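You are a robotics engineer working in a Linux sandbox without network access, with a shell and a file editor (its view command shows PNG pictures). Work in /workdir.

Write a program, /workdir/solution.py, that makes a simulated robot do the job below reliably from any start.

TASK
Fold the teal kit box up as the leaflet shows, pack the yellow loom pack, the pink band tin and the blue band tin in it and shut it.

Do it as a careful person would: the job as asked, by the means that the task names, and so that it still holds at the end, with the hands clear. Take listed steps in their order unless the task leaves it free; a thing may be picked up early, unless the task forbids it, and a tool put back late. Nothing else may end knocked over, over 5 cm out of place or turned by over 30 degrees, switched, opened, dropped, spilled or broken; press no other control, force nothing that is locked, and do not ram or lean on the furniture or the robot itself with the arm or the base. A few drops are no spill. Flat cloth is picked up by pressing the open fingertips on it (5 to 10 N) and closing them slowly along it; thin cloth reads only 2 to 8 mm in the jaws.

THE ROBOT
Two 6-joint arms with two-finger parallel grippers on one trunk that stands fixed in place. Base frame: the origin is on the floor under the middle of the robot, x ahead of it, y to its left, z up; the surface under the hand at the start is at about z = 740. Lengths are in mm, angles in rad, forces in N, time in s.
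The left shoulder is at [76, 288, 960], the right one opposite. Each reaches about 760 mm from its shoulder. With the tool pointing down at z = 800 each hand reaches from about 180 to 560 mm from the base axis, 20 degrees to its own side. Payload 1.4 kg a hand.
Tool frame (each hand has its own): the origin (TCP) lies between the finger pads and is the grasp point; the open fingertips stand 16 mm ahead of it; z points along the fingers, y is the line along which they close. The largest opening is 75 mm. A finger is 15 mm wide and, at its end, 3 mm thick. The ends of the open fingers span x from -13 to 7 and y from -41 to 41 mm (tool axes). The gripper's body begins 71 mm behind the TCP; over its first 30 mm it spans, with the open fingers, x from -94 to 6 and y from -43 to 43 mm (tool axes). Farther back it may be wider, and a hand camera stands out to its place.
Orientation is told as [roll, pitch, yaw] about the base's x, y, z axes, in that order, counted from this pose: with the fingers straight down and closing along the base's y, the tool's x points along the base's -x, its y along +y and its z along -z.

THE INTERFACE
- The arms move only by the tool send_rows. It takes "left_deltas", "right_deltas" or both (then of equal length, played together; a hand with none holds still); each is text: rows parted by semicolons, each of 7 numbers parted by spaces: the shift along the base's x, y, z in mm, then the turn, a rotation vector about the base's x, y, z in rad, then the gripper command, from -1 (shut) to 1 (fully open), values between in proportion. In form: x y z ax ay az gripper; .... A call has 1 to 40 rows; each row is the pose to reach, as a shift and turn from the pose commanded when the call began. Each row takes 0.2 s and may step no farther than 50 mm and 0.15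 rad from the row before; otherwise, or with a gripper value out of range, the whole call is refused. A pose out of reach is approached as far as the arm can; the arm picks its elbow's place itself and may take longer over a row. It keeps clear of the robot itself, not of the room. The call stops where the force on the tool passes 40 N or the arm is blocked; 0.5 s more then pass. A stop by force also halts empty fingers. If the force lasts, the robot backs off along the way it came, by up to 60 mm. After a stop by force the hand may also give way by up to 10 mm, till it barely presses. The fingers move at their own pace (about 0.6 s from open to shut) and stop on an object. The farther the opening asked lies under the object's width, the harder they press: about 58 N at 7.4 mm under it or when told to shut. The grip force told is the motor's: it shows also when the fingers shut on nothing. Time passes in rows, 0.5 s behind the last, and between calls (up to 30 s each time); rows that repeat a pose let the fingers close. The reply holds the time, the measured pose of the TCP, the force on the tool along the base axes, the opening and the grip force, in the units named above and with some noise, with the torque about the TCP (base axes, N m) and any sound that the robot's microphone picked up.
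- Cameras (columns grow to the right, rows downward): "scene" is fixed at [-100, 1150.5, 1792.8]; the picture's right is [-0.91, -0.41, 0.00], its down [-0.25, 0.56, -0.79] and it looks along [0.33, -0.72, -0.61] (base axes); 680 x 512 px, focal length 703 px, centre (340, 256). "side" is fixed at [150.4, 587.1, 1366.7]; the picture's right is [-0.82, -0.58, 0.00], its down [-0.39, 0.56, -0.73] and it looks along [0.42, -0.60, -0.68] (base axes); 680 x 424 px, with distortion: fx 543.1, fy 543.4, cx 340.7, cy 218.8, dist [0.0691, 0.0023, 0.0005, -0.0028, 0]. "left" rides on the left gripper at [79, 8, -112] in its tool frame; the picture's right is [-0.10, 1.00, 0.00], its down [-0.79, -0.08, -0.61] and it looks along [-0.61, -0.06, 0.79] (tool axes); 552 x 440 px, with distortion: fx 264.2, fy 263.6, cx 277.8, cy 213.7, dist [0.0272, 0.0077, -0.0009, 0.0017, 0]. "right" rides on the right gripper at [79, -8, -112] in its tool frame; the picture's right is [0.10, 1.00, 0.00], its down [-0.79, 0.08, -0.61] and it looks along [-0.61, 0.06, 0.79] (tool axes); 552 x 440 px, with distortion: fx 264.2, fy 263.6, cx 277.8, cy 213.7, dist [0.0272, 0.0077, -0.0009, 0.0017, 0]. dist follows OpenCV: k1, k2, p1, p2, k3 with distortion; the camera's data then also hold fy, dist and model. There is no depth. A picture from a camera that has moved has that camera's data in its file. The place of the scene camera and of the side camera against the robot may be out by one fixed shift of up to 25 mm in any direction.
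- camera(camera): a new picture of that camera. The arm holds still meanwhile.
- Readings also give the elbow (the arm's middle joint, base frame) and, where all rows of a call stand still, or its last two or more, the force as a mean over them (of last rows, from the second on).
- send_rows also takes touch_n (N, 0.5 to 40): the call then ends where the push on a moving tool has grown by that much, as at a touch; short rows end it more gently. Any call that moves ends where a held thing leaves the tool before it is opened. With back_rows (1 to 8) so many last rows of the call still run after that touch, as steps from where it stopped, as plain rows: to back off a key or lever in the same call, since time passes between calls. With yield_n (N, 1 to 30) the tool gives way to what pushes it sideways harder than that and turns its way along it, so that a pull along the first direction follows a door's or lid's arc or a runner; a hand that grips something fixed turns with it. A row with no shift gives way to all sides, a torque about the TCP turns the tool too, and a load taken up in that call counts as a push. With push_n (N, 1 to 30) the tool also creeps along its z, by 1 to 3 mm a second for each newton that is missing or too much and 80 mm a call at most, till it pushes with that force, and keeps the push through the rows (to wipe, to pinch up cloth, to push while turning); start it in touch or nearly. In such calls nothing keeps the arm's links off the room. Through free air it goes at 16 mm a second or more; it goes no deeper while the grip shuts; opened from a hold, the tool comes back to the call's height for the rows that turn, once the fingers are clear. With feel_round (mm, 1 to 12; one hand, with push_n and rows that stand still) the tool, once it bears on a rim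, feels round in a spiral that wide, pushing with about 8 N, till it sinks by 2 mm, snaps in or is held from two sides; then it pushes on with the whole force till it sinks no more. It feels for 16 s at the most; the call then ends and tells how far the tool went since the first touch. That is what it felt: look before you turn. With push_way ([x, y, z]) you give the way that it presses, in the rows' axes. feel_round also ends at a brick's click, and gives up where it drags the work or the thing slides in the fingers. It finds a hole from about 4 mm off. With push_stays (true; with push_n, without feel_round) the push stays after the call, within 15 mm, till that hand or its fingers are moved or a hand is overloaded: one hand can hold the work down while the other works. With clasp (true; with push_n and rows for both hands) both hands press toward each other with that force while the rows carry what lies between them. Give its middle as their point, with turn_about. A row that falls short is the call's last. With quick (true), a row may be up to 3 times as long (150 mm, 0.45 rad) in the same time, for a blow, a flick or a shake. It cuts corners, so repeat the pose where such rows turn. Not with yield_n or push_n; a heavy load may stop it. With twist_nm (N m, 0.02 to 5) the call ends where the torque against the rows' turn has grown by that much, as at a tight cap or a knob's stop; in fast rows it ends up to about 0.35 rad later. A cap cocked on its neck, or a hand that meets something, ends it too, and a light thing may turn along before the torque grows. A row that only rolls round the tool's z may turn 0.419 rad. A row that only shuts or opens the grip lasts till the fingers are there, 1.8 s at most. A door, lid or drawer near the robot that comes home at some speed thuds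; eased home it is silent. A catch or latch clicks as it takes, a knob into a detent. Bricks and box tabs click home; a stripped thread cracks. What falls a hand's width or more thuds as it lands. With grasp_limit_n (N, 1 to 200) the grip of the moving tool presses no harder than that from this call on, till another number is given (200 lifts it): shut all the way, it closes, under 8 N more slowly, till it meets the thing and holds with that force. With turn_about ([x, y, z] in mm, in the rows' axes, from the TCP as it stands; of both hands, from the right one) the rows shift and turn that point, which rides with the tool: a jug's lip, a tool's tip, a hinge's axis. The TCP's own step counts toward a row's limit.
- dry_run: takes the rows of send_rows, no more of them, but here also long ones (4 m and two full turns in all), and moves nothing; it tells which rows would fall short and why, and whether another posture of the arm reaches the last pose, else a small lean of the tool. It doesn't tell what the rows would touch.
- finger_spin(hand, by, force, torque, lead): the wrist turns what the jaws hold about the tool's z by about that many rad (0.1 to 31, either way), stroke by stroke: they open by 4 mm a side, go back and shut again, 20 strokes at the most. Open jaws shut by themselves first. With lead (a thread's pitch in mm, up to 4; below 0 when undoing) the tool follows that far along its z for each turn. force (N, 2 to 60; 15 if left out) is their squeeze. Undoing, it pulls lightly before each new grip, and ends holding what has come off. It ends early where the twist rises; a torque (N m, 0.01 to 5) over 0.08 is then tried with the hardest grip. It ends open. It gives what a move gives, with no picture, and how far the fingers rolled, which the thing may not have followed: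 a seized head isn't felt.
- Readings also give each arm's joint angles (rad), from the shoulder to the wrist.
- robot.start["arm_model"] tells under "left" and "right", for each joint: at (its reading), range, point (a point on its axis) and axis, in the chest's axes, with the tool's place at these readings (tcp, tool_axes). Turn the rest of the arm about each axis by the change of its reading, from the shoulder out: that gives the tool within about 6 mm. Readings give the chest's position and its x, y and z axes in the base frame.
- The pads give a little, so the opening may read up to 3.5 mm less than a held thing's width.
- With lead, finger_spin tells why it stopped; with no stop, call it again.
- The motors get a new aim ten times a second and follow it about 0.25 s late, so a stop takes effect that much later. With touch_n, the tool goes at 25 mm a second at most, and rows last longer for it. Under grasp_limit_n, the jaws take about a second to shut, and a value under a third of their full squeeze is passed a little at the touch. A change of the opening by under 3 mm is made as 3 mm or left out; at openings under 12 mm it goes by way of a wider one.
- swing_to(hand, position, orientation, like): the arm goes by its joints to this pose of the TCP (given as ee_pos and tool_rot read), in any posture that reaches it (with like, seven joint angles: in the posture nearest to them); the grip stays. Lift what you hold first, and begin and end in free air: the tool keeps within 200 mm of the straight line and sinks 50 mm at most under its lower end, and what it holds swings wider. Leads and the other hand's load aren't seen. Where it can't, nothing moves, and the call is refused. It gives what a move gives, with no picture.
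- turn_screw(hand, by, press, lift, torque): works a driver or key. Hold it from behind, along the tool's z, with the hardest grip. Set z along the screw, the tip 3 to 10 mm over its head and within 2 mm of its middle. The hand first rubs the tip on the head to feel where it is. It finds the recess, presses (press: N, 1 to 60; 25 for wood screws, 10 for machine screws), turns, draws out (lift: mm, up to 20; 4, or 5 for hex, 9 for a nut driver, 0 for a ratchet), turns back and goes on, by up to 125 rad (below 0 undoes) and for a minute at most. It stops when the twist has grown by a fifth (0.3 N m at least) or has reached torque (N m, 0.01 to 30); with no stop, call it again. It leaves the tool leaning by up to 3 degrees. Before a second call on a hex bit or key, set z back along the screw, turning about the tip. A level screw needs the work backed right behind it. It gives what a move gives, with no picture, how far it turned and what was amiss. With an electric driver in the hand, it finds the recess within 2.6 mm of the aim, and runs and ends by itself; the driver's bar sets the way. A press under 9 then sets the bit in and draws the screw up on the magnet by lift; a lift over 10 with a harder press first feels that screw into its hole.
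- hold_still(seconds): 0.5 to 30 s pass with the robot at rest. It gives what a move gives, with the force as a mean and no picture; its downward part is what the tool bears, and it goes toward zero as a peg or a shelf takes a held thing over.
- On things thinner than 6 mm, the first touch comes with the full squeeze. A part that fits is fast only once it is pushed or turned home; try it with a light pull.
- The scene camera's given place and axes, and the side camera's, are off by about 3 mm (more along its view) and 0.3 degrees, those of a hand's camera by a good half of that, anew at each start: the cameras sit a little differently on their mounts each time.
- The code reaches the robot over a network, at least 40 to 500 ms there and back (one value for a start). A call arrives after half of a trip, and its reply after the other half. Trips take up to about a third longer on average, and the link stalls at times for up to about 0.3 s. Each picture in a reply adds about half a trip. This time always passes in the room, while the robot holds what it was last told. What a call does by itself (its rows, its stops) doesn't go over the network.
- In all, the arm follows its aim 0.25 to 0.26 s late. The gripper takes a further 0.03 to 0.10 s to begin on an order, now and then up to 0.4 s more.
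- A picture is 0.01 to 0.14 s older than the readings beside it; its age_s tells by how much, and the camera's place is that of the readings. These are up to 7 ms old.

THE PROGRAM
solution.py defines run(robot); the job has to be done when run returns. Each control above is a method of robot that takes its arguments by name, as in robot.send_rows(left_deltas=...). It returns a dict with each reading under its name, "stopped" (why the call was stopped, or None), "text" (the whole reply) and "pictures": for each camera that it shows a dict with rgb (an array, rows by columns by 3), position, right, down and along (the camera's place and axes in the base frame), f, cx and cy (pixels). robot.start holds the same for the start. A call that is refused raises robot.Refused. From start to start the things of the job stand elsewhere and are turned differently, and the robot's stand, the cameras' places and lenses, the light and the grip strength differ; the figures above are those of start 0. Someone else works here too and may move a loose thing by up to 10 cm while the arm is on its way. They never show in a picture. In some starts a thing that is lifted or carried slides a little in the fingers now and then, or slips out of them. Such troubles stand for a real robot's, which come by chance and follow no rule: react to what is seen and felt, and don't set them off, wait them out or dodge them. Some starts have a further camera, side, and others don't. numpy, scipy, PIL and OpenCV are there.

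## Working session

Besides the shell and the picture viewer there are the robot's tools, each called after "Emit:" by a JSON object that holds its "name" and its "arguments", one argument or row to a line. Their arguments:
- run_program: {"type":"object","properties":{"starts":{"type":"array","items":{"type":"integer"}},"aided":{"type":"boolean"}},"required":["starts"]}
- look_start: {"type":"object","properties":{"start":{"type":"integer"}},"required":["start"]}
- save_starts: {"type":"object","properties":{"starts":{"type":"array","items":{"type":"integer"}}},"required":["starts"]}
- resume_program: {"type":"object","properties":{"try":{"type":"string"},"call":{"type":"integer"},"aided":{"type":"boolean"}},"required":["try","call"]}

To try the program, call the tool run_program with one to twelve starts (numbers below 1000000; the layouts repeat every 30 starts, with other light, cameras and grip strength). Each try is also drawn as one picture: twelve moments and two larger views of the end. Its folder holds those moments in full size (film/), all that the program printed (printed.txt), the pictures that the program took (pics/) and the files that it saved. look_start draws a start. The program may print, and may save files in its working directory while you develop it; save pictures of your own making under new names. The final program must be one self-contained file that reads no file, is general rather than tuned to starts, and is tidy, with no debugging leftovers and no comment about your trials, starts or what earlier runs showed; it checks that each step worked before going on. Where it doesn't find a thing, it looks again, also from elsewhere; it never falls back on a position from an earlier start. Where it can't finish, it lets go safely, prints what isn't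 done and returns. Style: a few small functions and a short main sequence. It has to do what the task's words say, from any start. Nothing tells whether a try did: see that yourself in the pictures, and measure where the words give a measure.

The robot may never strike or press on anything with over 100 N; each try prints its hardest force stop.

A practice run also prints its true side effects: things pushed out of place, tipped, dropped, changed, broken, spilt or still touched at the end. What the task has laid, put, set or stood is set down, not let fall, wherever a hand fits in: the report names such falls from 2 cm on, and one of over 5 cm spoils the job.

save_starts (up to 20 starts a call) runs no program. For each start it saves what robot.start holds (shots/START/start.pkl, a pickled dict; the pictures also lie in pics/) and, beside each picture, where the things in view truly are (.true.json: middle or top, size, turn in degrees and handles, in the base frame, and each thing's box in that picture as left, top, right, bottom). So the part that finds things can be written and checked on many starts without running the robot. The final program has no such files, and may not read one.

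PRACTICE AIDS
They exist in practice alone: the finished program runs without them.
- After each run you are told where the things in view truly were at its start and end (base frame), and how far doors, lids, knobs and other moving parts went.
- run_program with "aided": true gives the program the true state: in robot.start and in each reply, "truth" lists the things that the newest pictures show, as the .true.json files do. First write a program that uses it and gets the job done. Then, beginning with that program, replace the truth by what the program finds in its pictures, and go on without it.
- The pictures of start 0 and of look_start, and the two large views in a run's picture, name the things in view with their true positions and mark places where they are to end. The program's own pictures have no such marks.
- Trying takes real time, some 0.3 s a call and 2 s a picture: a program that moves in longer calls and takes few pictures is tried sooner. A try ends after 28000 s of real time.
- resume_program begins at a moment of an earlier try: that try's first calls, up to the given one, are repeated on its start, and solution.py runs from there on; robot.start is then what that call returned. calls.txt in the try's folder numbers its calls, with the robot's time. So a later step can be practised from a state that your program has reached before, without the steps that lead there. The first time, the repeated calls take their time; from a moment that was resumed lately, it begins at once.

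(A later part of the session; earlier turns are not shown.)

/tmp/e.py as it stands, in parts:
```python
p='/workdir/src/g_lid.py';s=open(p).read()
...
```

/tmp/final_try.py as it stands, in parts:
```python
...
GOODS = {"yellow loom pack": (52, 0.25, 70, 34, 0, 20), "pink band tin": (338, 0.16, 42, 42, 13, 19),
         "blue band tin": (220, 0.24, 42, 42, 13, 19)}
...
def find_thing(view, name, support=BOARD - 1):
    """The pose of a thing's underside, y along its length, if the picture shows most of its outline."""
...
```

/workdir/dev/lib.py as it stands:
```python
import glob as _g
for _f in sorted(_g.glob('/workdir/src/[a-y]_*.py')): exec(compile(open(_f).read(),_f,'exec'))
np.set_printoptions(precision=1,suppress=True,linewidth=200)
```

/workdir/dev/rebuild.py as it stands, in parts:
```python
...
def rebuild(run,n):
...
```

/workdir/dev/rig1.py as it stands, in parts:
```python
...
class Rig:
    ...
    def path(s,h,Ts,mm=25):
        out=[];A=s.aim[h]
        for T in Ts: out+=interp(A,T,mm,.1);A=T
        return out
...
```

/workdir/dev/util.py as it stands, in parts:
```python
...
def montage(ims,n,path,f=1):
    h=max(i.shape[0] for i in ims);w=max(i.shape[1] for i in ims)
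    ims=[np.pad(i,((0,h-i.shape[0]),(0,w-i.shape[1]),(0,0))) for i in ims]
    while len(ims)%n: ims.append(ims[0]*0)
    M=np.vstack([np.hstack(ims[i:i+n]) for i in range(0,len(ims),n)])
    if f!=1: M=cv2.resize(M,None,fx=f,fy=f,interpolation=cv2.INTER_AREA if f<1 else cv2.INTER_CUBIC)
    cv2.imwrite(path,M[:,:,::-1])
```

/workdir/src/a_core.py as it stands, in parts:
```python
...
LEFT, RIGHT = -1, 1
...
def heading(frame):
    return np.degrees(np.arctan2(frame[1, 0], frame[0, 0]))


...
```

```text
truly, at the start (base frame, mm): teal kit box middle [277.0, 108.0, 741.0], turned -106.0 degrees; yellow loom pack middle [504.0, -254.0, 758.0], turned -99.0 degrees; teal kit box inside top [281.0, 107.0, 742.0], turned -106.0 degrees; pink band tin middle [356.0, -231.0, 757.0], turned -99.0 degrees; blue band tin middle [430.0, -243.0, 757.0], turned -99.0 degrees; teal kit box right outer wall middle [246.0, 2.0, 741.0], turned to -0.0 degrees (shut 90.0, open 0.0); teal kit box right wall top middle [239.0, -24.0, 741.0], turned to -0.0 degrees (shut 90.0, open 0.0); teal kit box right back ear middle [319.0, -13.0, 741.0], turned to 0.0 degrees (shut 90.0, open 0.0); teal kit box back wall middle [350.0, 87.0, 741.0], turned to -0.0 degrees (shut 90.0, open 0.0); teal kit box right front ear middle [176.0, 28.0, 741.0], turned to -0.0 degrees (shut 90.0, open 0.0); teal kit box right inner wall middle [231.0, -50.0, 741.0], turned to -0.0 degrees (shut 90.0, open 0.0); teal kit box front wall middle [204.0, 130.0, 741.0], turned to 0.0 degrees (shut 90.0, open 0.0); teal kit box right lid wing middle [397.0, -26.0, 741.0], turned to 0.0 degrees (shut 90.0, open 0.0); teal kit box lid middle [422.0, 66.0, 741.0], turned to -0.0 degrees (shut 90.0, open 0.0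); teal kit box left outer wall middle [308.0, 215.0, 741.0], turned to -0.0 degrees (shut 90.0, open 0.0); teal kit box left back ear middle [378.0, 189.0, 741.0], turned to 0.0 degrees (shut 90.0, open 0.0)
truly, at the end (base frame, mm): teal kit box middle [404.0, 55.0, 741.0], turned -93.0 degrees; yellow loom pack middle [403.0, 53.0, 752.0], turned -2.0 degrees; teal kit box inside top [408.0, 55.0, 742.0], turned -93.0 degrees; pink band tin middle [403.0, 99.0, 751.0], turned 21.0 degrees; blue band tin middle [403.0, 7.0, 751.0], turned 19.0 degrees; party goods board middle [430.0, -243.0, 744.0], turned -99.0 degrees; teal kit box right wall top middle [400.0, -29.0, 791.0], turned to 91.0 degrees (shut 90.0, open 0.0); teal kit box right front ear middle [371.0, -27.0, 765.0], turned to 89.4 degrees (shut 90.0, open 0.0); teal kit box left wall top middle [409.0, 139.0, 791.0], turned to 95.3 degrees (shut 90.0, open 0.0); teal kit box right outer wall middle [400.0, -31.0, 766.0], turned to 89.5 degrees (shut 90.0, open 0.0); teal kit box left front ear middle [379.0, 140.0, 765.0], turned to 89.4 degrees (shut 90.0, open 0.0); teal kit box right inner wall middle [400.0, -26.0, 767.0], turned to 88.2 degrees (shut 90.0, open 0.0); teal kit box right lid wing middle [399.0, -21.0, 771.0], turned to 94.9 degrees (shut 90.0, open 0.0); teal kit box left outer wall middle [409.0, 141.0, 766.0], turned to 89.5 degrees (shut 90.0, open 0.0); teal kit box right back ear middle [429.0, -30.0, 764.0], turned to 89.5 degrees (shut 90.0, open 0.0); teal kit box left lid wing middle [407.0, 132.0, 771.0], turned to 91.0 degrees (shut 90.0, open 0.0)
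truly, parts that move: teal kit box right outer wall turns from 90 (shut) to 0 (open) degrees: -0 at the start, -0 to 90.5 on the way, 89.5 at the end; teal kit box right wall top turns from 90 (shut) to 0 (open) degrees: -0 at the start, -0.3 to 102 on the way, 91 at the end; teal kit box right back ear turns from 90 (shut) to 0 (open) degrees: 0 at the start, -40.9 to 172 on the way, 89.5 at the end; teal kit box back wall turns from 90 (shut) to 0 (open) degrees: -0 at the start, -0 to 157.3 on the way, 91.4 at the end; teal kit box right front ear turns from 90 (shut) to 0 (open) degrees: -0 at the start, -0 to 172 on the way, 89.4 at the end; teal kit box right inner wall turns from 90 (shut) to 0 (open) degrees: -0 at the start, -0 to 105.2 on the way, 88.2 at the end; teal kit box front wall turns from 90 (shut) to 0 (open) degrees: 0 at the start, 0 to 92.7 on the way, 89 at the end; teal kit box right lid wing turns from 90 (shut) to 0 (open) degrees: 0 at the start, -0.2 to 172 on the way, 94.9 at the end

start 453: the program ran to its end; ended at 1031 s after 602 calls; force stops 0; side effects: none; picture: runs/181_start453/film.png
truly, at the start (base frame, mm): teal kit box middle [405.0, -4.0, 741.0], turned -71.0 degrees; yellow loom pack middle [502.0, -392.0, 758.0], turned -152.0 degrees; teal kit box inside top [409.0, -3.0, 742.0], turned -71.0 degrees; pink band tin middle [431.0, -260.0, 757.0], turned -152.0 degrees; blue band tin middle [466.0, -326.0, 757.0], turned -152.0 degrees; teal kit box front wall middle [333.0, -28.0, 741.0], turned to 0.0 degrees (shut 90.0, open 0.0); teal kit box left front ear middle [300.0, 72.0, 741.0], turned to -0.0 degrees (shut 90.0, open 0.0); teal kit box left outer wall middle [369.0, 101.0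, 741.0], turned to -0.0 degrees (shut 90.0, open 0.0); teal kit box right front ear middle [368.0, -127.0, 741.0], turned to -0.0 degrees (shut 90.0, open 0.0); teal kit box left wall top middle [360.0, 127.0, 741.0], turned to -0.0 degrees (shut 90.0, open 0.0); teal kit box left inner wall middle [352.0, 152.0, 741.0], turned to -0.0 degrees (shut 90.0, open 0.0); teal kit box right outer wall middle [440.0, -109.0, 741.0], turned to -0.0 degrees (shut 90.0, open 0.0); teal kit box back wall middle [477.0, 21.0, 741.0], turned to -0.0 degrees (shut 90.0, open 0.0); teal kit box left back ear middle [441.0, 120.0, 741.0], turned to 0.0 degrees (shut 90.0, open 0.0); teal kit box right wall top middle [449.0, -135.0, 741.0], turned to -0.0 degrees (shut 90.0, open 0.0); teal kit box right inner wall middle [458.0, -160.0, 741.0], turned to -0.0 degrees (shut 90.0, open 0.0)
truly, at the end (base frame, mm): teal kit box middle [399.0, 58.0, 741.0], turned -96.0 degrees; yellow loom pack middle [396.0, 64.0, 752.0], turned 178.0 degrees; teal kit box inside top [403.0, 58.0, 742.0], turned -96.0 degrees; pink band tin middle [404.0, 110.0, 751.0], turned -35.0 degrees; blue band tin middle [398.0, 20.0, 751.0], turned -21.0 degrees; teal kit box right wall top middle [391.0, -25.0, 791.0], turned to 94.9 degrees (shut 90.0, open 0.0); teal kit box left wall top middle [407.0, 141.0, 791.0], turned to 93.7 degrees (shut 90.0, open 0.0); teal kit box left front ear middle [378.0, 144.0, 765.0], turned to 89.4 degrees (shut 90.0, open 0.0); teal kit box right front ear middle [361.0, -22.0, 765.0], turned to 89.4 degrees (shut 90.0, open 0.0); teal kit box right outer wall middle [390.0, -28.0, 766.0], turned to 89.5 degrees (shut 90.0, open 0.0); teal kit box right inner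 wall middle [391.0, -23.0, 766.0], turned to 84.2 degrees (shut 90.0, open 0.0); teal kit box right lid wing middle [390.0, -17.0, 771.0], turned to 95.7 degrees (shut 90.0, open 0.0); teal kit box left outer wall middle [407.0, 144.0, 766.0], turned to 89.5 degrees (shut 90.0, open 0.0); teal kit box left lid wing middle [405.0, 136.0, 771.0], turned to 88.8 degrees (shut 90.0, open 0.0); teal kit box left inner wall middle [407.0, 138.0, 766.0], turned to 85.4 degrees (shut 90.0, open 0.0); party goods board middle [467.0, -326.0, 744.0], turned -152.0 degrees
truly, parts that move: teal kit box front wall turns from 90 (shut) to 0 (open) degrees: 0 at the start, 0 to 92.6 on the way, 89.1 at the end; teal kit box left front ear turns from 90 (shut) to 0 (open) degrees: -0 at the start, -0 to 172 on the way, 89.4 at the end; teal kit box left outer wall turns from 90 (shut) to 0 (open) degrees: -0 at the start, -0 to 90.5 on the way, 89.5 at the end; teal kit box right front ear turns from 90 (shut) to 0 (open) degrees: -0 at the start, -0 to 172 on the way, 89.4 at the end; teal kit box left wall top turns from 90 (shut) to 0 (open) degrees: -0 at the start, -0.3 to 100.5 on the way, 93.7 at the end; teal kit box left inner wall turns from 90 (shut) to 0 (open) degrees: -0 at the start, -0 to 104.4 on the way, 85.4 at the end; teal kit box right outer wall turns from 90 (shut) to 0 (open) degrees: -0 at the start, -0 to 90.5 on the way, 89.5 at the end; teal kit box back wall turns from 90 (shut) to 0 (open) degrees: -0 at the start, -0 to 158.2 on the way, 91.4 at the end

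start 454: the program ran to its end; ended at 755 s after 607 calls; force stops 0; side effects: none; picture: runs/181_start454/film.png
truly, at the start (base frame, mm): teal kit box middle [405.0, 92.0, 741.0], turned -60.0 degrees; yellow loom pack middle [477.0, -282.0, 759.0], turned 165.0 degrees; teal kit box inside top [409.0, 94.0, 742.0], turned -60.0 degrees; pink band tin middle [515.0, -137.0, 759.0], turned 165.0 degrees; blue band tin middle [496.0, -210.0, 758.0], turned 165.0 degrees; teal kit box left front ear middle [288.0, 147.0, 741.0], turned to 0.0 degrees (shut 90.0, open 0.0); teal kit box front wall middle [340.0, 55.0, 741.0], turned to 0.0 degrees (shut 90.0, open 0.0); party goods board middle [496.0, -210.0, 745.0], turned 165.0 degrees; teal kit box left outer wall middle [350.0, 188.0, 741.0], turned to -0.0 degrees (shut 90.0, open 0.0); teal kit box left wall top middle [336.0, 212.0, 741.0], turned to -0.0 degrees (shut 90.0, open 0.0); teal kit box right front ear middle [394.0, -36.0, 741.0], turned to 0.0 degrees (shut 90.0, open 0.0); teal kit box left inner wall middle [323.0, 235.0, 741.0], turned to -0.0 degrees (shut 90.0, open 0.0); teal kit box left back ear middle [417.0, 221.0, 741.0], turned to -0.0 degrees (shut 90.0, open 0.0); teal kit box back wall middle [471.0, 130.0, 741.0], turned to -0.1 degrees (shut 90.0, open 0.0); teal kit box right inner wall middle [488.0, -51.0, 741.0], turned to -0.1 degrees (shut 90.0, open 0.0); teal kit box right wall top middle [474.0, -28.0, 741.0], turned to -0.1 degrees (shut 90.0, open 0.0)
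truly, at the end (base frame, mm): teal kit box middle [397.0, 57.0, 741.0], turned -93.0 degrees; yellow loom pack middle [391.0, 55.0, 752.0], turned 178.0 degrees; teal kit box inside top [401.0, 57.0, 742.0], turned -93.0 degrees; pink band tin middle [394.0, 104.0, 751.0], turned -90.0 degrees; blue band tin middle [393.0, 8.0, 751.0], turned -77.0 degrees; teal kit box right wall top middle [392.0, -27.0, 791.0], turned to 93.8 degrees (shut 90.0, open 0.0); teal kit box left wall top middle [401.0, 141.0, 791.0], turned to 95.1 degrees (shut 90.0, open 0.0); teal kit box left front ear middle [372.0, 142.0, 765.0], turned to 89.4 degrees (shut 90.0, open 0.0); teal kit box right front ear middle [363.0, -25.0, 765.0], turned to 89.4 degrees (shut 90.0, open 0.0); teal kit box right outer wall middle [392.0, -29.0, 766.0], turned to 89.5 degrees (shut 90.0, open 0.0); teal kit box left outer wall middle [402.0, 143.0, 766.0], turned to 89.5 degrees (shut 90.0, open 0.0); teal kit box right lid wing middle [392.0, -20.0, 771.0], turned to 91.0 degrees (shut 90.0, open 0.0); teal kit box right inner wall middle [392.0, -24.0, 766.0], turned to 85.4 degrees (shut 90.0, open 0.0); teal kit box left inner wall middle [401.0, 138.0, 766.0], turned to 84.1 degrees (shut 90.0, open 0.0); teal kit box left lid wing middle [400.0, 133.0, 771.0], turned to 93.4 degrees (shut 90.0, open 0.0); party goods board middle [496.0, -210.0, 744.0], turned 165.0 degrees
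truly, parts that move: teal kit box left front ear turns from 90 (shut) to 0 (open) degrees: 0 at the start, 0 to 172 on the way, 89.4 at the end; teal kit box front wall turns from 90 (shut) to 0 (open) degrees: 0 at the start, -0.1 to 91.4 on the way, 89 at the end; teal kit box left outer wall turns from 90 (shut) to 0 (open) degrees: -0 at the start, -0 to 90.5 on the way, 89.5 at the end; teal kit box left wall top turns from 90 (shut) to 0 (open) degrees: -0 at the start, -0.3 to 100.9 on the way, 95.1 at the end; teal kit box right front ear turns from 90 (shut) to 0 (open) degrees: 0 at the start, 0 to 172 on the way, 89.4 at the end; teal kit box left inner wall turns from 90 (shut) to 0 (open) degrees: -0 at the start, -0 to 104 on the way, 84.1 at the end; teal kit box left back ear turns from 90 (shut) to 0 (open) degrees: -0 at the start, -50.8 to 165.9 on the way, 89.5 at the end; teal kit box back wall turns from 90 (shut) to 0 (open) degrees: -0.1 at the start, -0.2 to 159.6 on the way, 91.4 at the end

start 455: the program ran to its end; ended at 724 s after 587 calls; force stops 0; side effects: none; picture: runs/181_start455/film.png
truly, at the start (base frame, mm): teal kit box middle [448.0, 177.0, 741.0], turned -78.0 degrees; yellow loom pack middle [628.0, -120.0, 758.0], turned -20.0 degrees; teal kit box inside top [452.0, 178.0, 742.0], turned -78.0 degrees; pink band tin middle [577.0, -261.0, 757.0], turned -20.0 degrees; blue band tin middle [602.0, -190.0, 757.0], turned -20.0 degrees; teal kit box front wall middle [374.0, 162.0, 741.0], turned to 0.0 degrees (shut 90.0, open 0.0); teal kit box right front ear middle [396.0, 59.0, 741.0], turned to -0.0 degrees (shut 90.0, open 0.0); teal kit box left front ear middle [354.0, 265.0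, 741.0], turned to -0.0 degrees (shut 90.0, open 0.0); teal kit box right outer wall middle [470.0, 68.0, 741.0], turned to -0.0 degrees (shut 90.0, open 0.0); teal kit box left outer wall middle [426.0, 286.0, 741.0], turned to -0.0 degrees (shut 90.0, open 0.0); teal kit box right wall top middle [475.0, 41.0, 741.0], turned to -0.0 degrees (shut 90.0, open 0.0); teal kit box left wall top middle [420.0, 312.0, 741.0], turned to -0.0 degrees (shut 90.0, open 0.0); teal kit box right inner wall middle [481.0, 15.0, 741.0], turned to -0.0 degrees (shut 90.0, open 0.0); teal kit box back wall middle [522.0, 192.0, 741.0], turned to -0.0 degrees (shut 90.0, open 0.0); teal kit box left inner wall middle [415.0, 339.0, 741.0], turned to -0.0 degrees (shut 90.0, open 0.0); teal kit box right back ear middle [542.0, 88.0, 741.0], turned to 0.0 degrees (shut 90.0, open 0.0)
truly, at the end (base frame, mm): teal kit box middle [389.0, 61.0, 741.0], turned -94.0 degrees; yellow loom pack middle [381.0, 62.0, 752.0], turned -4.0 degrees; teal kit box inside top [393.0, 60.0, 742.0], turned -94.0 degrees; pink band tin middle [390.0, 109.0, 751.0], turned 81.0 degrees; blue band tin middle [388.0, 14.0, 751.0], turned 66.0 degrees; teal kit box right wall top middle [384.0, -23.0, 791.0], turned to 90.9 degrees (shut 90.0, open 0.0); teal kit box left wall top middle [394.0, 144.0, 791.0], turned to 94.3 degrees (shut 90.0, open 0.0); teal kit box left front ear middle [365.0, 146.0, 765.0], turned to 89.4 degrees (shut 90.0, open 0.0); teal kit box right front ear middle [354.0, -21.0, 765.0], turned to 89.4 degrees (shut 90.0, open 0.0); teal kit box right outer wall middle [384.0, -25.0, 766.0], turned to 89.5 degrees (shut 90.0, open 0.0); teal kit box left outer wall middle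 [395.0, 147.0, 766.0], turned to 89.5 degrees (shut 90.0, open 0.0); teal kit box left lid wing middle [393.0, 138.0, 771.0], turned to 88.8 degrees (shut 90.0, open 0.0); teal kit box right inner wall middle [384.0, -20.0, 767.0], turned to 88.2 degrees (shut 90.0, open 0.0); teal kit box right lid wing middle [383.0, -16.0, 771.0], turned to 90.9 degrees (shut 90.0, open 0.0); teal kit box left inner wall middle [394.0, 141.0, 766.0], turned to 84.9 degrees (shut 90.0, open 0.0); teal kit box right back ear middle [412.0, -25.0, 764.0], turned to 89.5 degrees (shut 90.0, open 0.0)
truly, parts that move: teal kit box front wall turns from 90 (shut) to 0 (open) degrees: 0 at the start, 0 to 93.6 on the way, 89 at the end; teal kit box right front ear turns from 90 (shut) to 0 (open) degrees: -0 at the start, -0 to 172 on the way, 89.4 at the end; teal kit box left front ear turns from 90 (shut) to 0 (open) degrees: -0 at the start, -0.1 to 172 on the way, 89.4 at the end; teal kit box right outer wall turns from 90 (shut) to 0 (open) degrees: -0 at the start, -0 to 90.5 on the way, 89.5 at the end; teal kit box left outer wall turns from 90 (shut) to 0 (open) degrees: -0 at the start, -0 to 90.6 on the way, 89.5 at the end; teal kit box right wall top turns from 90 (shut) to 0 (open) degrees: -0 at the start, -0.4 to 100.2 on the way, 90.9 at the end; teal kit box left wall top turns from 90 (shut) to 0 (open) degrees: -0 at the start, -0 to 100.4 on the way, 94.3 at the end; teal kit box right inner wall turns from 90 (shut) to 0 (open) degrees: -0 at the start, -0 to 106.1 on the way, 88.2 at the end
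```

```bash
cd /workdir; python3 - <<'E'
import glob,cv2,numpy as np,sys
sys.path.insert(0,'dev');import util
ims=[]
for s in range(444,456):
    f=sorted(glob.glob(f'runs/181_start{s}/pics/*right.png'))[-1]
    im=cv2.imread(f)[:260,110:450,::-1].copy();cv2.putText(im,str(s),(5,20),0,.7,(255,0,0),2);ims.append(im)
util.montage(ims,4,'/tmp/a.png')
fs=sorted(glob.glob('runs/181_start446/pics/*right.png'));print([f[-13:-10] for f in fs])
E
```

```text
['000', '041', '044', '048', '051', '055', '059', '062', '066', '070', '079', '288', '302', '355', '474', '477', '482', '485', '516', '521', '552', '557', '573', '586', '589', '595', '610', '623', '627', '632', '647', '661', '679', '720', '732']
```

View /tmp/a.png

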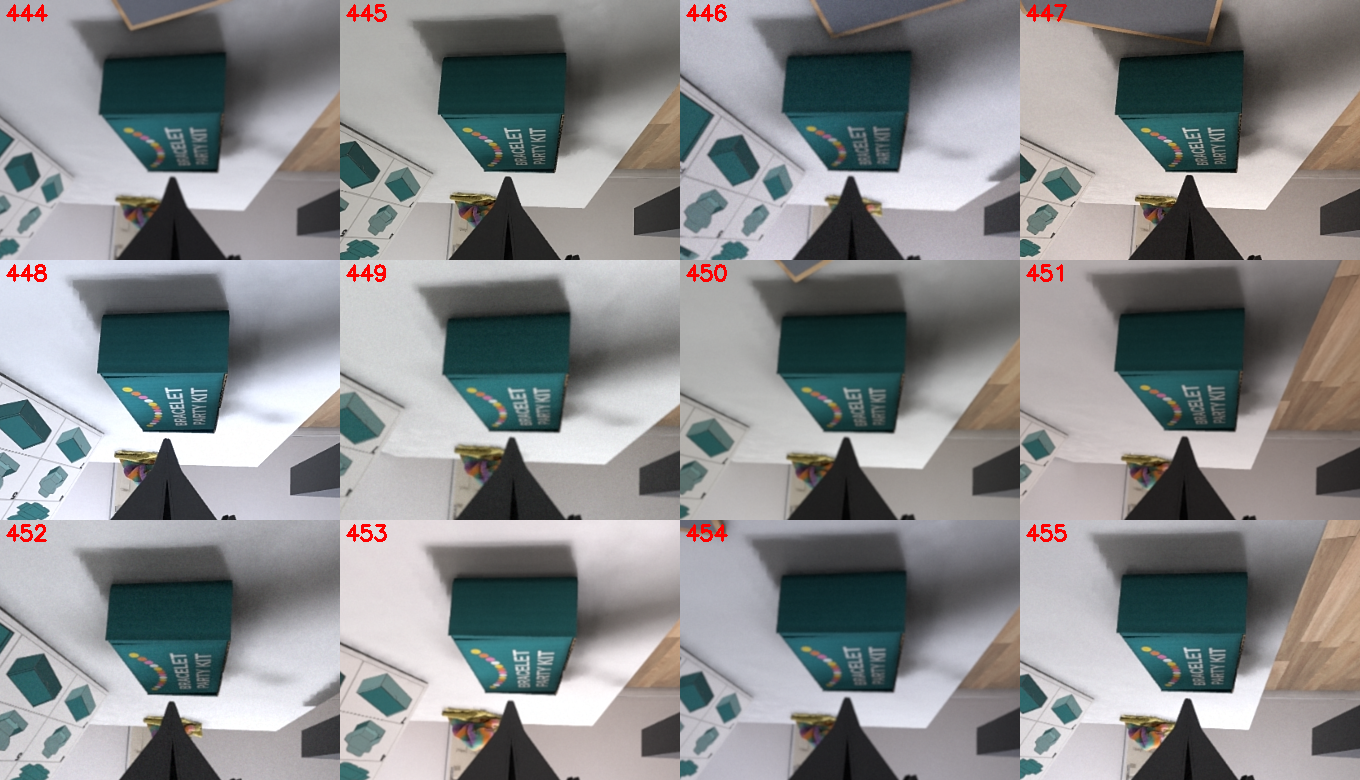

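```bash
cd /workdir; python3 - <<'E'
import glob,cv2,numpy as np,sys
sys.path.insert(0,'dev');import util
ims=[]
for n in (477,482,485,516,521,552,557,573):
    im=cv2.imread(f'runs/181_start446/pics/{n}_right.png')[:340,:,::-1].copy();cv2.putText(im,str(n),(5,20),0,.7,(255,0,0),2);ims.append(im)
util.montage(ims,3,'/tmp/a.png')
E
```

```text
(no output)
```

View /tmp/a.png

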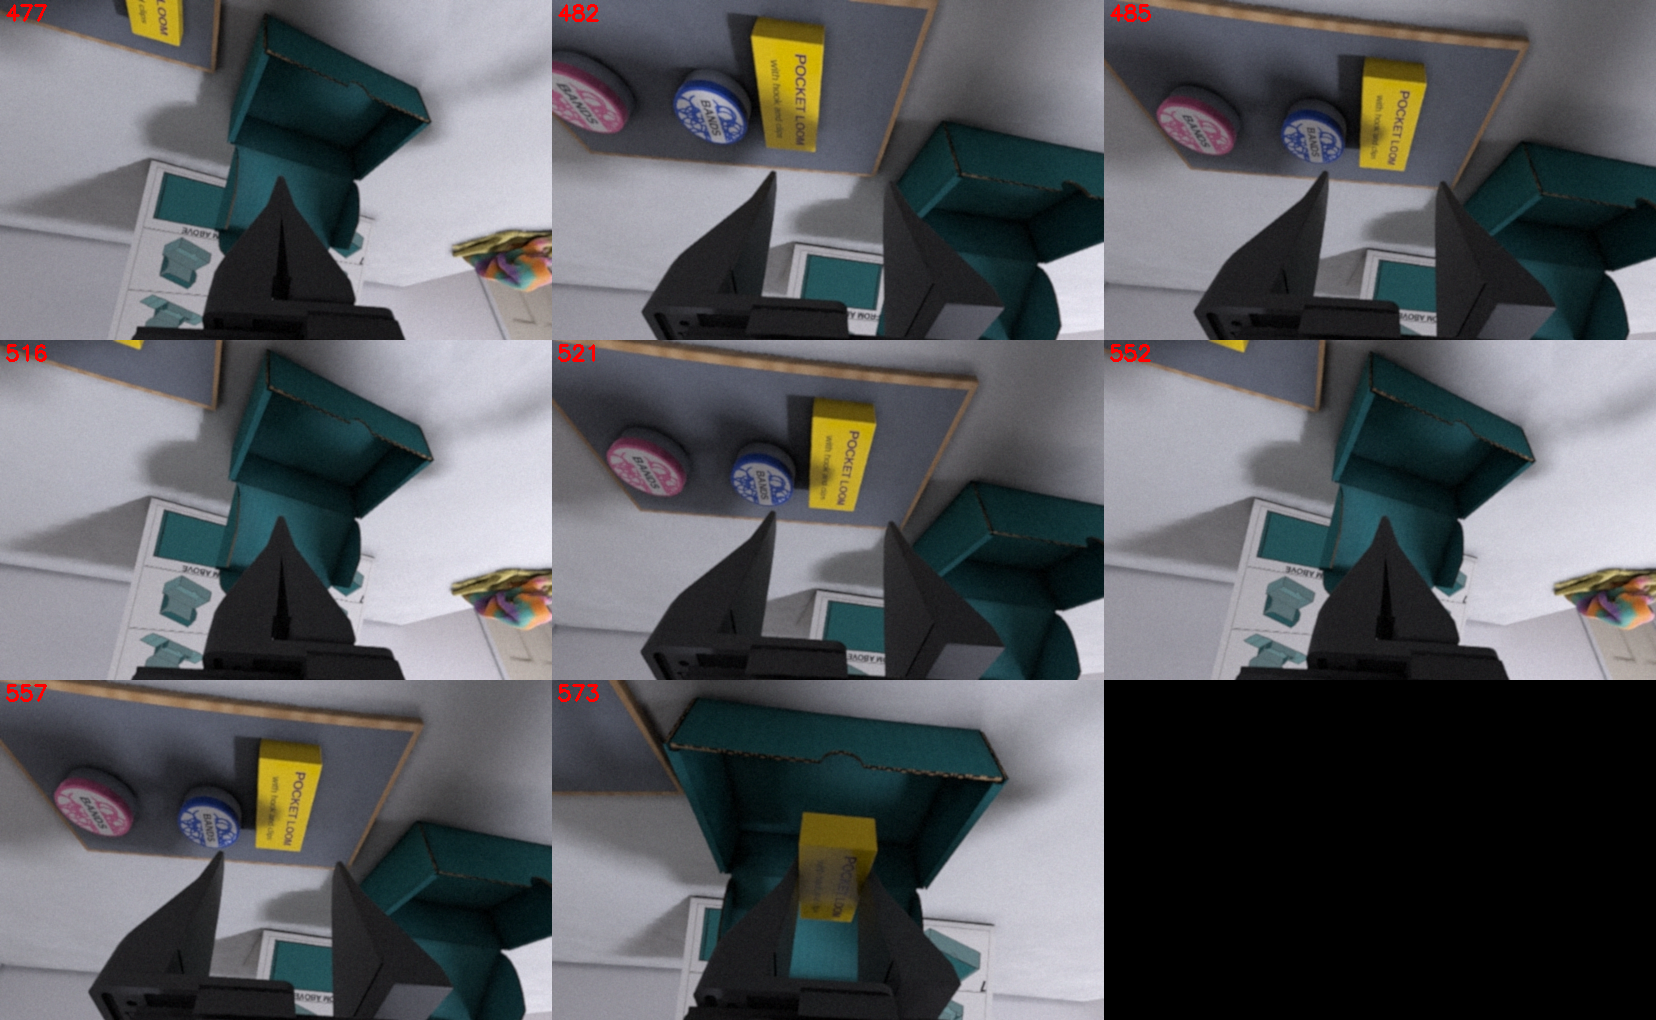

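```bash
cd /workdir; python3 - <<'E'
import glob,cv2,numpy as np,sys,re
sys.path.insert(0,'dev');import util
import lib;from lib import *
from rebuild import rebuild
g,view,files=rebuild(181,446)
for f in sorted(glob.glob('runs/181_start446/pics/*.png')):
    s=RIGHT if 'right' in f else LEFT if 'left' in f else None
    if s is None or '000' in f: continue
    v=view(s,f);r={n:find_thing(v,n) for n in GOODS}
    if any(p is not None for p in r.values()): print(f[-13:],[None if p is None else (p[:2,3].round().tolist(),round(heading(p))) for p in r.values()])
E
```

```text
Traceback (most recent call last):
  File "<stdin>", line 5, in <module>
  File "/workdir/dev/rebuild.py", line 7, in rebuild
    class R: start=util.start(n)
  File "/workdir/dev/rebuild.py", line 7, in R
    class R: start=util.start(n)
                   ~~~~~~~~~~^^^
  File "/workdir/dev/util.py", line 11, in start
    def start(s): return pickle.load(open(f'/workdir/shots/{s}/start.pkl','rb'))
                                     ~~~~^^^^^^^^^^^^^^^^^^^^^^^^^^^^^^^^^^^^^^
FileNotFoundError: [Errno 2] No such file or directory: '/workdir/shots/446/start.pkl'
```

View /workdir/runs/181_start446/film.png

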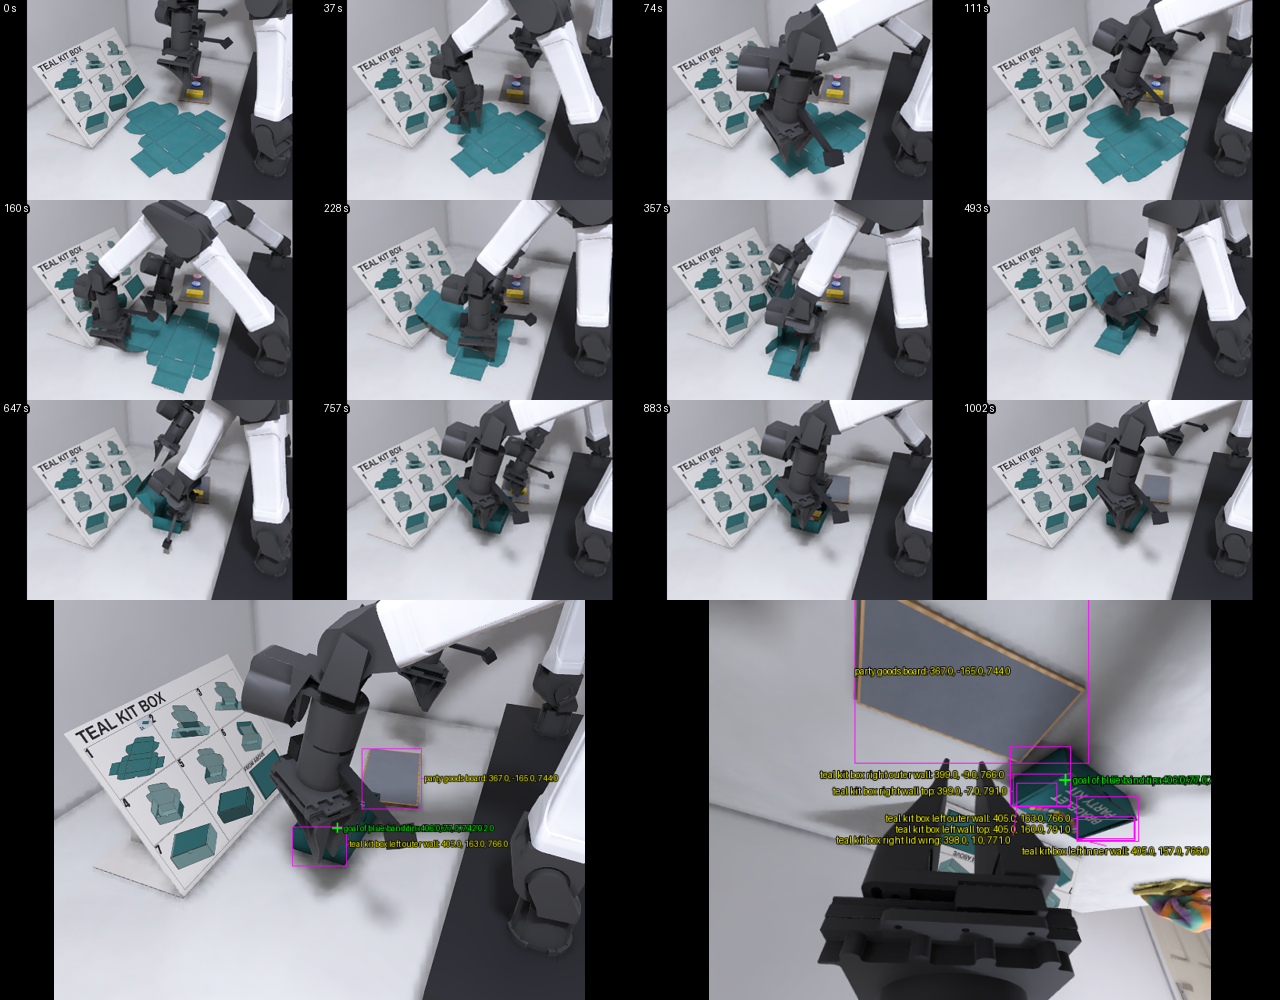

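```bash
cd /workdir; grep -n -B3 -A3 "passed its limit" runs/162_*/log.txt | cut -c1-260 | head -70; echo; grep -n camera runs/181_start446/calls.txt | sed -n 30,45p; ls runs/181_start446/pics | grep png | sed -n 30,50p | tr '\n' ' '; echo; grep -n -v "dry_run\|send_rows" runs/181_start447/calls.txt | sed -n 20,40p
```

```text
runs/162_start420/log.txt-4-agreeing 317 {} [63] box [3. 4. 0.] 0 tilt 0 
runs/162_start420/log.txt-5-still [ 0.4 -0.1  0. ]
runs/162_start420/log.txt-6-[63] #1
runs/162_start420/log.txt:7:yell 0.96 pink 0.71 blue 0.62    ! 76 stopped in row 12 (left hand): the force on the tool passed its limit at 40 N (the readings are from after the stop); the commanded pose is now the measured one
runs/162_start420/log.txt:8:Trying to draw it clear of the goods: stopped in row 12 (left hand): the force on the tool passed its limit at 40 N (the readings are from after the stop); the commanded pose is now the measured one
runs/162_start420/log.txt-9-   at free_blank:72 drag:51
runs/162_start420/log.txt-10-agreeing 331 {} [96] box [ 0. -0.  0.] 0 tilt 0 
runs/162_start420/log.txt-11-yell 0.97 pink 0.71 blue 0.65 agreeing 361 {} [125] box [ 0. -0.  0.] 0 tilt 0 
--
runs/162_start420/log.txt-18-[273] #4
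runs/162_start420/log.txt-19-agreeing 298 {'bw': 92} [304] box [ 0. -0.  0.] 0 tilt 0 bw=92 fw=21 lbe=-22 lfe=33 llw=36
runs/162_start420/log.txt-20-[304] #5
runs/162_start420/log.txt:21:   ! 314 stopped in row 3 (left hand): the force on the tool passed its limit at 40 N (the readings are from after the stop); the commanded pose is now the measured one
runs/162_start420/log.txt:22:Trying to fold and lock the right side: stopped in row 3 (left hand): the force on the tool passed its limit at 40 N (the readings are from after the stop); the commanded pose is now the measured one
runs/162_start420/log.txt-23-   at make_side:56 raise_front_wall:127
runs/162_start420/log.txt-24-agreeing 268 {'row': 0} [334] box [ 2. -2.  0.] 0 tilt 0 bw=91 fw=15 lbe=-22 lfe=34 llw=36
runs/162_start420/log.txt-25-agreeing 214 {} [364] box [-1. -2.  0.] 0 tilt 0 bw=89 fw=89 lbe=-22 lfe=34 llw=36
--
runs/162_start425/log.txt-12-[173] #4
runs/162_start425/log.txt-13-agreeing 301 {'bw': 91} [200] box [0. 0. 0.] 0 tilt 0 bw=91 fw=21 lbe=-22 lfe=33 llw=37
runs/162_start425/log.txt-14-[200] #5
runs/162_start425/log.txt:15:   ! 212 stopped in row 4 (right hand): the force on the tool passed its limit at 40 N (the readings are from after the stop); the commanded pose is now the measured one
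runs/162_start425/log.txt:16:Trying to fold and lock the right side: stopped in row 4 (right hand): the force on the tool passed its limit at 40 N (the readings are from after the stop); the commanded pose is now the measured one
runs/162_start425/log.txt-17-   at make_side:56 raise_front_wall:129 clamp:89
runs/162_start425/log.txt-18-agreeing 205 {'row': 0} [232] box [0. 0. 0.] 0 tilt 0 bw=86 fw=48 lbe=-22 lfe=34 llw=37
runs/162_start425/log.txt-19-agreeing 165 {} [251] box [ 1. -1.  0.] 1 tilt 0 fw=45 lfe=33 llw=37 rbe=-21

326:326 478.0 s camera
339:339 498.0 s camera
388:388 581.7 s camera
425:425 659.1 s camera
428:428 662.6 s camera
433:433 669.2 s camera
436:436 671.9 s camera
455:455 693.4 s camera
466:466 705.5 s camera
471:471 712.2 s camera
490:490 733.7 s camera
501:501 745.5 s camera
506:506 751.9 s camera
521:521 769.8 s camera
534:534 784.7 s camera
537:537 789.1 s camera
266_left.png 288_right.png 302_right.png 355_right.png 369_left.png 383_left.png 435_left.png 474_right.png 477_right.png 482_right.png 485_right.png 505_left.png 516_right.png 521_right.png 541_left.png 552_right.png 557_right.png 573_right.png 586_right.png 589_right.png 595_right.png 
66:66 76.2 s camera
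83:83 98.7 s camera
100:100 119.5 s camera
113:113 136.4 s camera
164:164 201.7 s camera
207:207 256.7 s camera
238:238 301.9 s camera
269:269 341.1 s swing_to
270:270 341.3 s camera
289:289 364.1 s camera
310:310 392.7 s swing_to
311:311 392.9 s camera
324:324 411.1 s camera
373:373 491.1 s camera
386:386 510.6 s camera
399:399 528.9 s camera
448:448 604.8 s camera
485:485 678.0 s camera
488:488 681.2 s camera
493:493 688.1 s camera
508:508 705.0 s camera
```

Emit:
{"name": "save_starts", "arguments": {
  "starts": [446,447]
}}

```text
shots/446: start.pkl, pics/000_scene.true.json, pics/000_right.true.json, pics/000_left.true.json, pics/000_side.true.json
shots/447: start.pkl, pics/000_scene.true.json, pics/000_right.true.json, pics/000_left.true.json, pics/000_side.true.json
```

```bash
cd /workdir; cmp solution.py bak/solution_181.py && echo same; wc -l solution.py; ls runs | tail -15; cat src/h_goods.py
```

```text
same
1518 solution.py
178_start435
179_start435
180_start435
181_start444
181_start445
181_start446
181_start447
181_start448
181_start449
181_start450
181_start451
181_start452
181_start453
181_start454
181_start455


# ---------------------------------------------------------------- the goods

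# For each thing: its hue, its least saturation, its length and width, and from where to where up it is coloured.
GOODS = {"yellow loom pack": (52, 0.25, 70, 34, 0, 20), "pink band tin": (338, 0.16, 42, 42, 13, 19),
         "blue band tin": (220, 0.24, 42, 42, 13, 19)}
# For each thing: its x in the box, the hand's yaw there, and the least and most that it may lean there.
SLOTS = dict(zip(GOODS, ((0, 0, 5, 33), (-46, 90, 22, 32), (46, 90, 4, 12))))
BOARD = 8.0
CORNER = np.array([150.0, -580.0])


def top_view(view, height):
    """Hue, saturation and brightness at a height over the table, a pixel a mm; the table is white."""
    grey = view.rgb[::4, ::4].reshape(-1, 3) + 1
    grey = grey[(grey.min(1) > 0.7 * grey.max(1)) & (grey.mean(1) > np.median(grey))]
    x, y = np.mgrid[:600, :850] + CORNER[:, None, None]
    pixels = view.project(np.dstack([x, y, np.full_like(x, TABLE + height)])).astype(np.float32)
    flat = cv2.remap(view.rgb / np.median(grey, 0), pixels, None, cv2.INTER_LINEAR)
    return cv2.cvtColor(cv2.GaussianBlur(flat, (0, 0), 1), cv2.COLOR_RGB2HSV)


def find_thing(view, name, support=BOARD - 1):
    """The pose of a thing's underside, y along its length, if the picture shows most of its outline."""
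    hue, saturation, length, width, low, high = GOODS[name]
    hsv = top_view(view, support + high)
    off = np.abs((hsv[..., 0] - hue + 180) % 360 - 180)
    mask = np.float32((off < (11 if length > width else 20)) & (hsv[..., 1] > saturation) & (hsv[..., 2] > 0.1))
    blobs, best = cv2.GaussianBlur(mask, (0, 0), 14), (0.6 if length > width else 0.3, None)
    if length > width:
        rim, turns = np.array(symmetric([(width / 2, -length / 2), (width / 2, length / 2)])), range(0, 180, 3)
    else:
        rim, turns = np.array([(cos(angle), sin(angle)) for angle in range(0, 360, 10)]) * width / 2, [0]
    for _ in range(3):
        peak = cv2.minMaxLoc(blobs)[3]
        cv2.circle(blobs, peak, 55, 0, -1)
        around, middle = cv2.getRectSubPix(mask, (201, 201), peak), CORNER + peak[::-1]
        skirt = (view.pose[:2, 3] - middle) * (high - low) / (view.pose[2, 3] - TABLE - support - low)
        for turn in turns:
            top = rim @ rz(turn)[:2, :2].T + 70
            hull = cv2.convexHull(np.int32(np.vstack([top, top + skirt])[:, ::-1] * 8))
            shape = cv2.fillConvexPoly(np.zeros((141, 141), np.float32), hull, 1, shift=3)
            kernel = cv2.GaussianBlur(shape, (0, 0), 2) - cv2.GaussianBlur(shape, (0, 0), 5)
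            _, score, _, at = cv2.minMaxLoc(cv2.matchTemplate(around, kernel / (kernel * shape).sum(), cv2.TM_CCORR))
            if score > best[0]:
                best = score, shift(*(middle + at[::-1] - 30), TABLE + support) @ rz(turn)
    if DEBUG: print(name[:4], round(best[0], 2), end=' ')
    return best[1]


DEBUG = False


def find_goods(rig, *names):
    """Looks over the table, from one place after another, till all of these are seen."""
    for x, y, yaw, front in ((350, -250, 0, 20), (380, -140, 20, 20), (360, -380, -10, 15), (310, -200, 0, 0),
                             (480, -200, 20, 25), (310, -350, 0, 0), (480, -330, 0, 25), (310, -80, 30, 0)):
        rig.move(RIGHT, (inv(rig.box) @ spot(x, y) @ hand(0, 0, 140, yaw, 0, front), 75, FREE), step=35, wait=2)
        view = rig.view(RIGHT)
        seen = {name: find_thing(view, name) for name in names}
        rig.places.update({name: place for name, place in seen.items() if place is not None})
        names = [name for name in names if seen[name] is None]
        if not names:
            return
    raise Trouble("not found: the " + " and the ".join(names))


def lies_in_box(rig, name):
    """Looks into the box: whether the thing is on its floor."""
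    rig.move(RIGHT, (hand(10, 15, 105, 0, 5, 16), 75, FREE), step=30, wait=2)
    view = rig.view(RIGHT)
    locate(rig, view)
    place = find_thing(view, name, CARD)
    if DEBUG and place is not None: print('in box at', (inv(rig.box) @ place)[:2, 3], round(heading(inv(rig.box) @ place)), end=' ')
    return place is not None and np.all(np.abs((inv(rig.box) @ place)[:2, 3]) < (68, 36))


def grip_on(rig, name, place):
    """The hand's pose on a thing: leaning as it will in the box, with the camera clear of the trunk."""
    arm, (length, width) = rig.arms[RIGHT], GOODS[name][2:4]
    easy = arm.reach(spot(380, -200, -25) @ hand(z=40, front=15), arm.q)
    for lean in sorted(range(-20, 46, 5), key=lambda lean: abs(lean - np.mean(SLOTS[name][2:]))):
        grips = [place @ rz(turn) @ hand(z=4, front=lean) for turn in range(0, 360, 180 if length > width else 15)]
        grips = [grip for grip in grips if apply(grip, [(83, -8, -138), (-44, 0, -250)])[:, 0].min() > 205]
        postures = [(arm.reach(shift(z=62) @ grip, easy, 0.1), arm.reach(grip, easy, 0.1), grip) for grip in grips]
        options = [(norm(q - easy), grip) for above, q, grip in postures if above is not None and q is not None]
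        if options:
            return inv(rig.box) @ min(options, key=lambda option: option[0])[1]
    raise Trouble(f"the {name} is out of reach")


def take(rig, name):
    """Goes over a thing, looks again from there till it is where it was thought to be, and grips it gently."""
    width = GOODS[name][3]
    rig.move(RIGHT, hand(*READY), step=30, wait=0)
    for _ in range(4):
        expected = rig.places[name]
        rig.move(RIGHT, (shift(z=60) @ grip_on(rig, name, expected), width + 28, FREE), step=30, wait=2)
        place = find_thing(rig.view(RIGHT), name)
        if place is None:
            find_goods(rig, name)
        else:
            rig.places[name] = place
        if norm(difference(rig.places[name], expected)[0]) < 15:
            break
    else:
        raise Trouble(f"the {name} does not lie still")
    grip = grip_on(rig, name, rig.places[name])
    rig.move(RIGHT, (shift(z=50) @ grip, width + 28), step=20, wait=0)
    rig.move(RIGHT, shift(z=30) @ grip, grip, shift(z=-5) @ grip, step=8)
    above = rig.tip(RIGHT)[2, 3] - grip[2, 3]
    if above > 12:
        raise Trouble(f"a finger came down on the {name}")
    # A hand that hangs lower than was thought has also seen the thing farther from its camera than it is.
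    rig.move(RIGHT, shift(*grip[:2, 0] * (2.5 + 0.8 * above), above + 1) @ grip, wait=0)
    if not width - 7 < rig.grasp(RIGHT, 10) < width + 4:
        raise Trouble(f"the {name} is not between the fingers")
    rig.load, rig.grip = name, inv(rig.places[name]) @ rig.box @ rig.tip(RIGHT)
    rig.lifted.add(name)
    rig.move(RIGHT, shift(z=45) @ rig.aim(RIGHT), wait=0)


def lower(rig, target):
    """Lowers the carried thing till it stands; returns how far above the target the hand is held up."""
    rig.move(RIGHT, shift(z=6) @ target, (shift(z=-2) @ target, None, (0, 0, -2)), step=7)
    return rig.tip(RIGHT)[2, 3] - target[2, 3]


def release(rig):
    aim, rig.load = rig.aim(RIGHT), None
    rig.move(RIGHT, (aim, rig.arms[RIGHT].opening + 14, FREE), aim, aim, shift(z=40) @ aim, step=20, wait=0)
    rig.move(RIGHT, shift(z=64) @ aim, step=20, wait=0, grasp_limit_n=200)


def put(rig, name):
    """Carries the held thing in front of the lid's wing into the box and sets it down."""
    (x, yaw, least, most), (length, width) = SLOTS[name], GOODS[name][2:4]
    taken = -np.degrees(np.arcsin(rig.grip[2, 0]))
    lean = np.clip(taken, least, most)
    height = rig.grip[2, 3] + length / 2 * sin(abs(taken - lean))
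    slot = shift(x, 3) @ rz(yaw) @ hand(z=CARD + height - 1, front=lean)
    over = shift(0, -15, 79) @ slot
    rig.move(RIGHT, shift(185 - x, -5) @ over, over, step=20, wait=2)
    locate(rig, rig.view(RIGHT))
    rig.move(RIGHT, over, shift(z=63) @ slot, wait=2)
    rig.move(RIGHT, shift(z=28) @ slot, step=7)
    if rig.tip(RIGHT)[2, 3] - slot[2, 3] > 40 or rig.arms[RIGHT].opening < width - 7:
        raise Trouble(f"the {name} does not go into the box")
    if lower(rig, slot) > 5 and lower(rig, shift(8 * np.sign(x)) @ slot) > 20:
        raise Trouble(f"something is in the way of the {name}")
    release(rig)


def put_back(rig):
    """Sets a thing that is still carried down where it was taken from."""
    if rig.load:
        grip = inv(rig.box) @ rig.places[rig.load] @ rig.grip
        rig.move(RIGHT, shift(z=60) @ grip, step=25)
        lower(rig, grip)
        release(rig)
```

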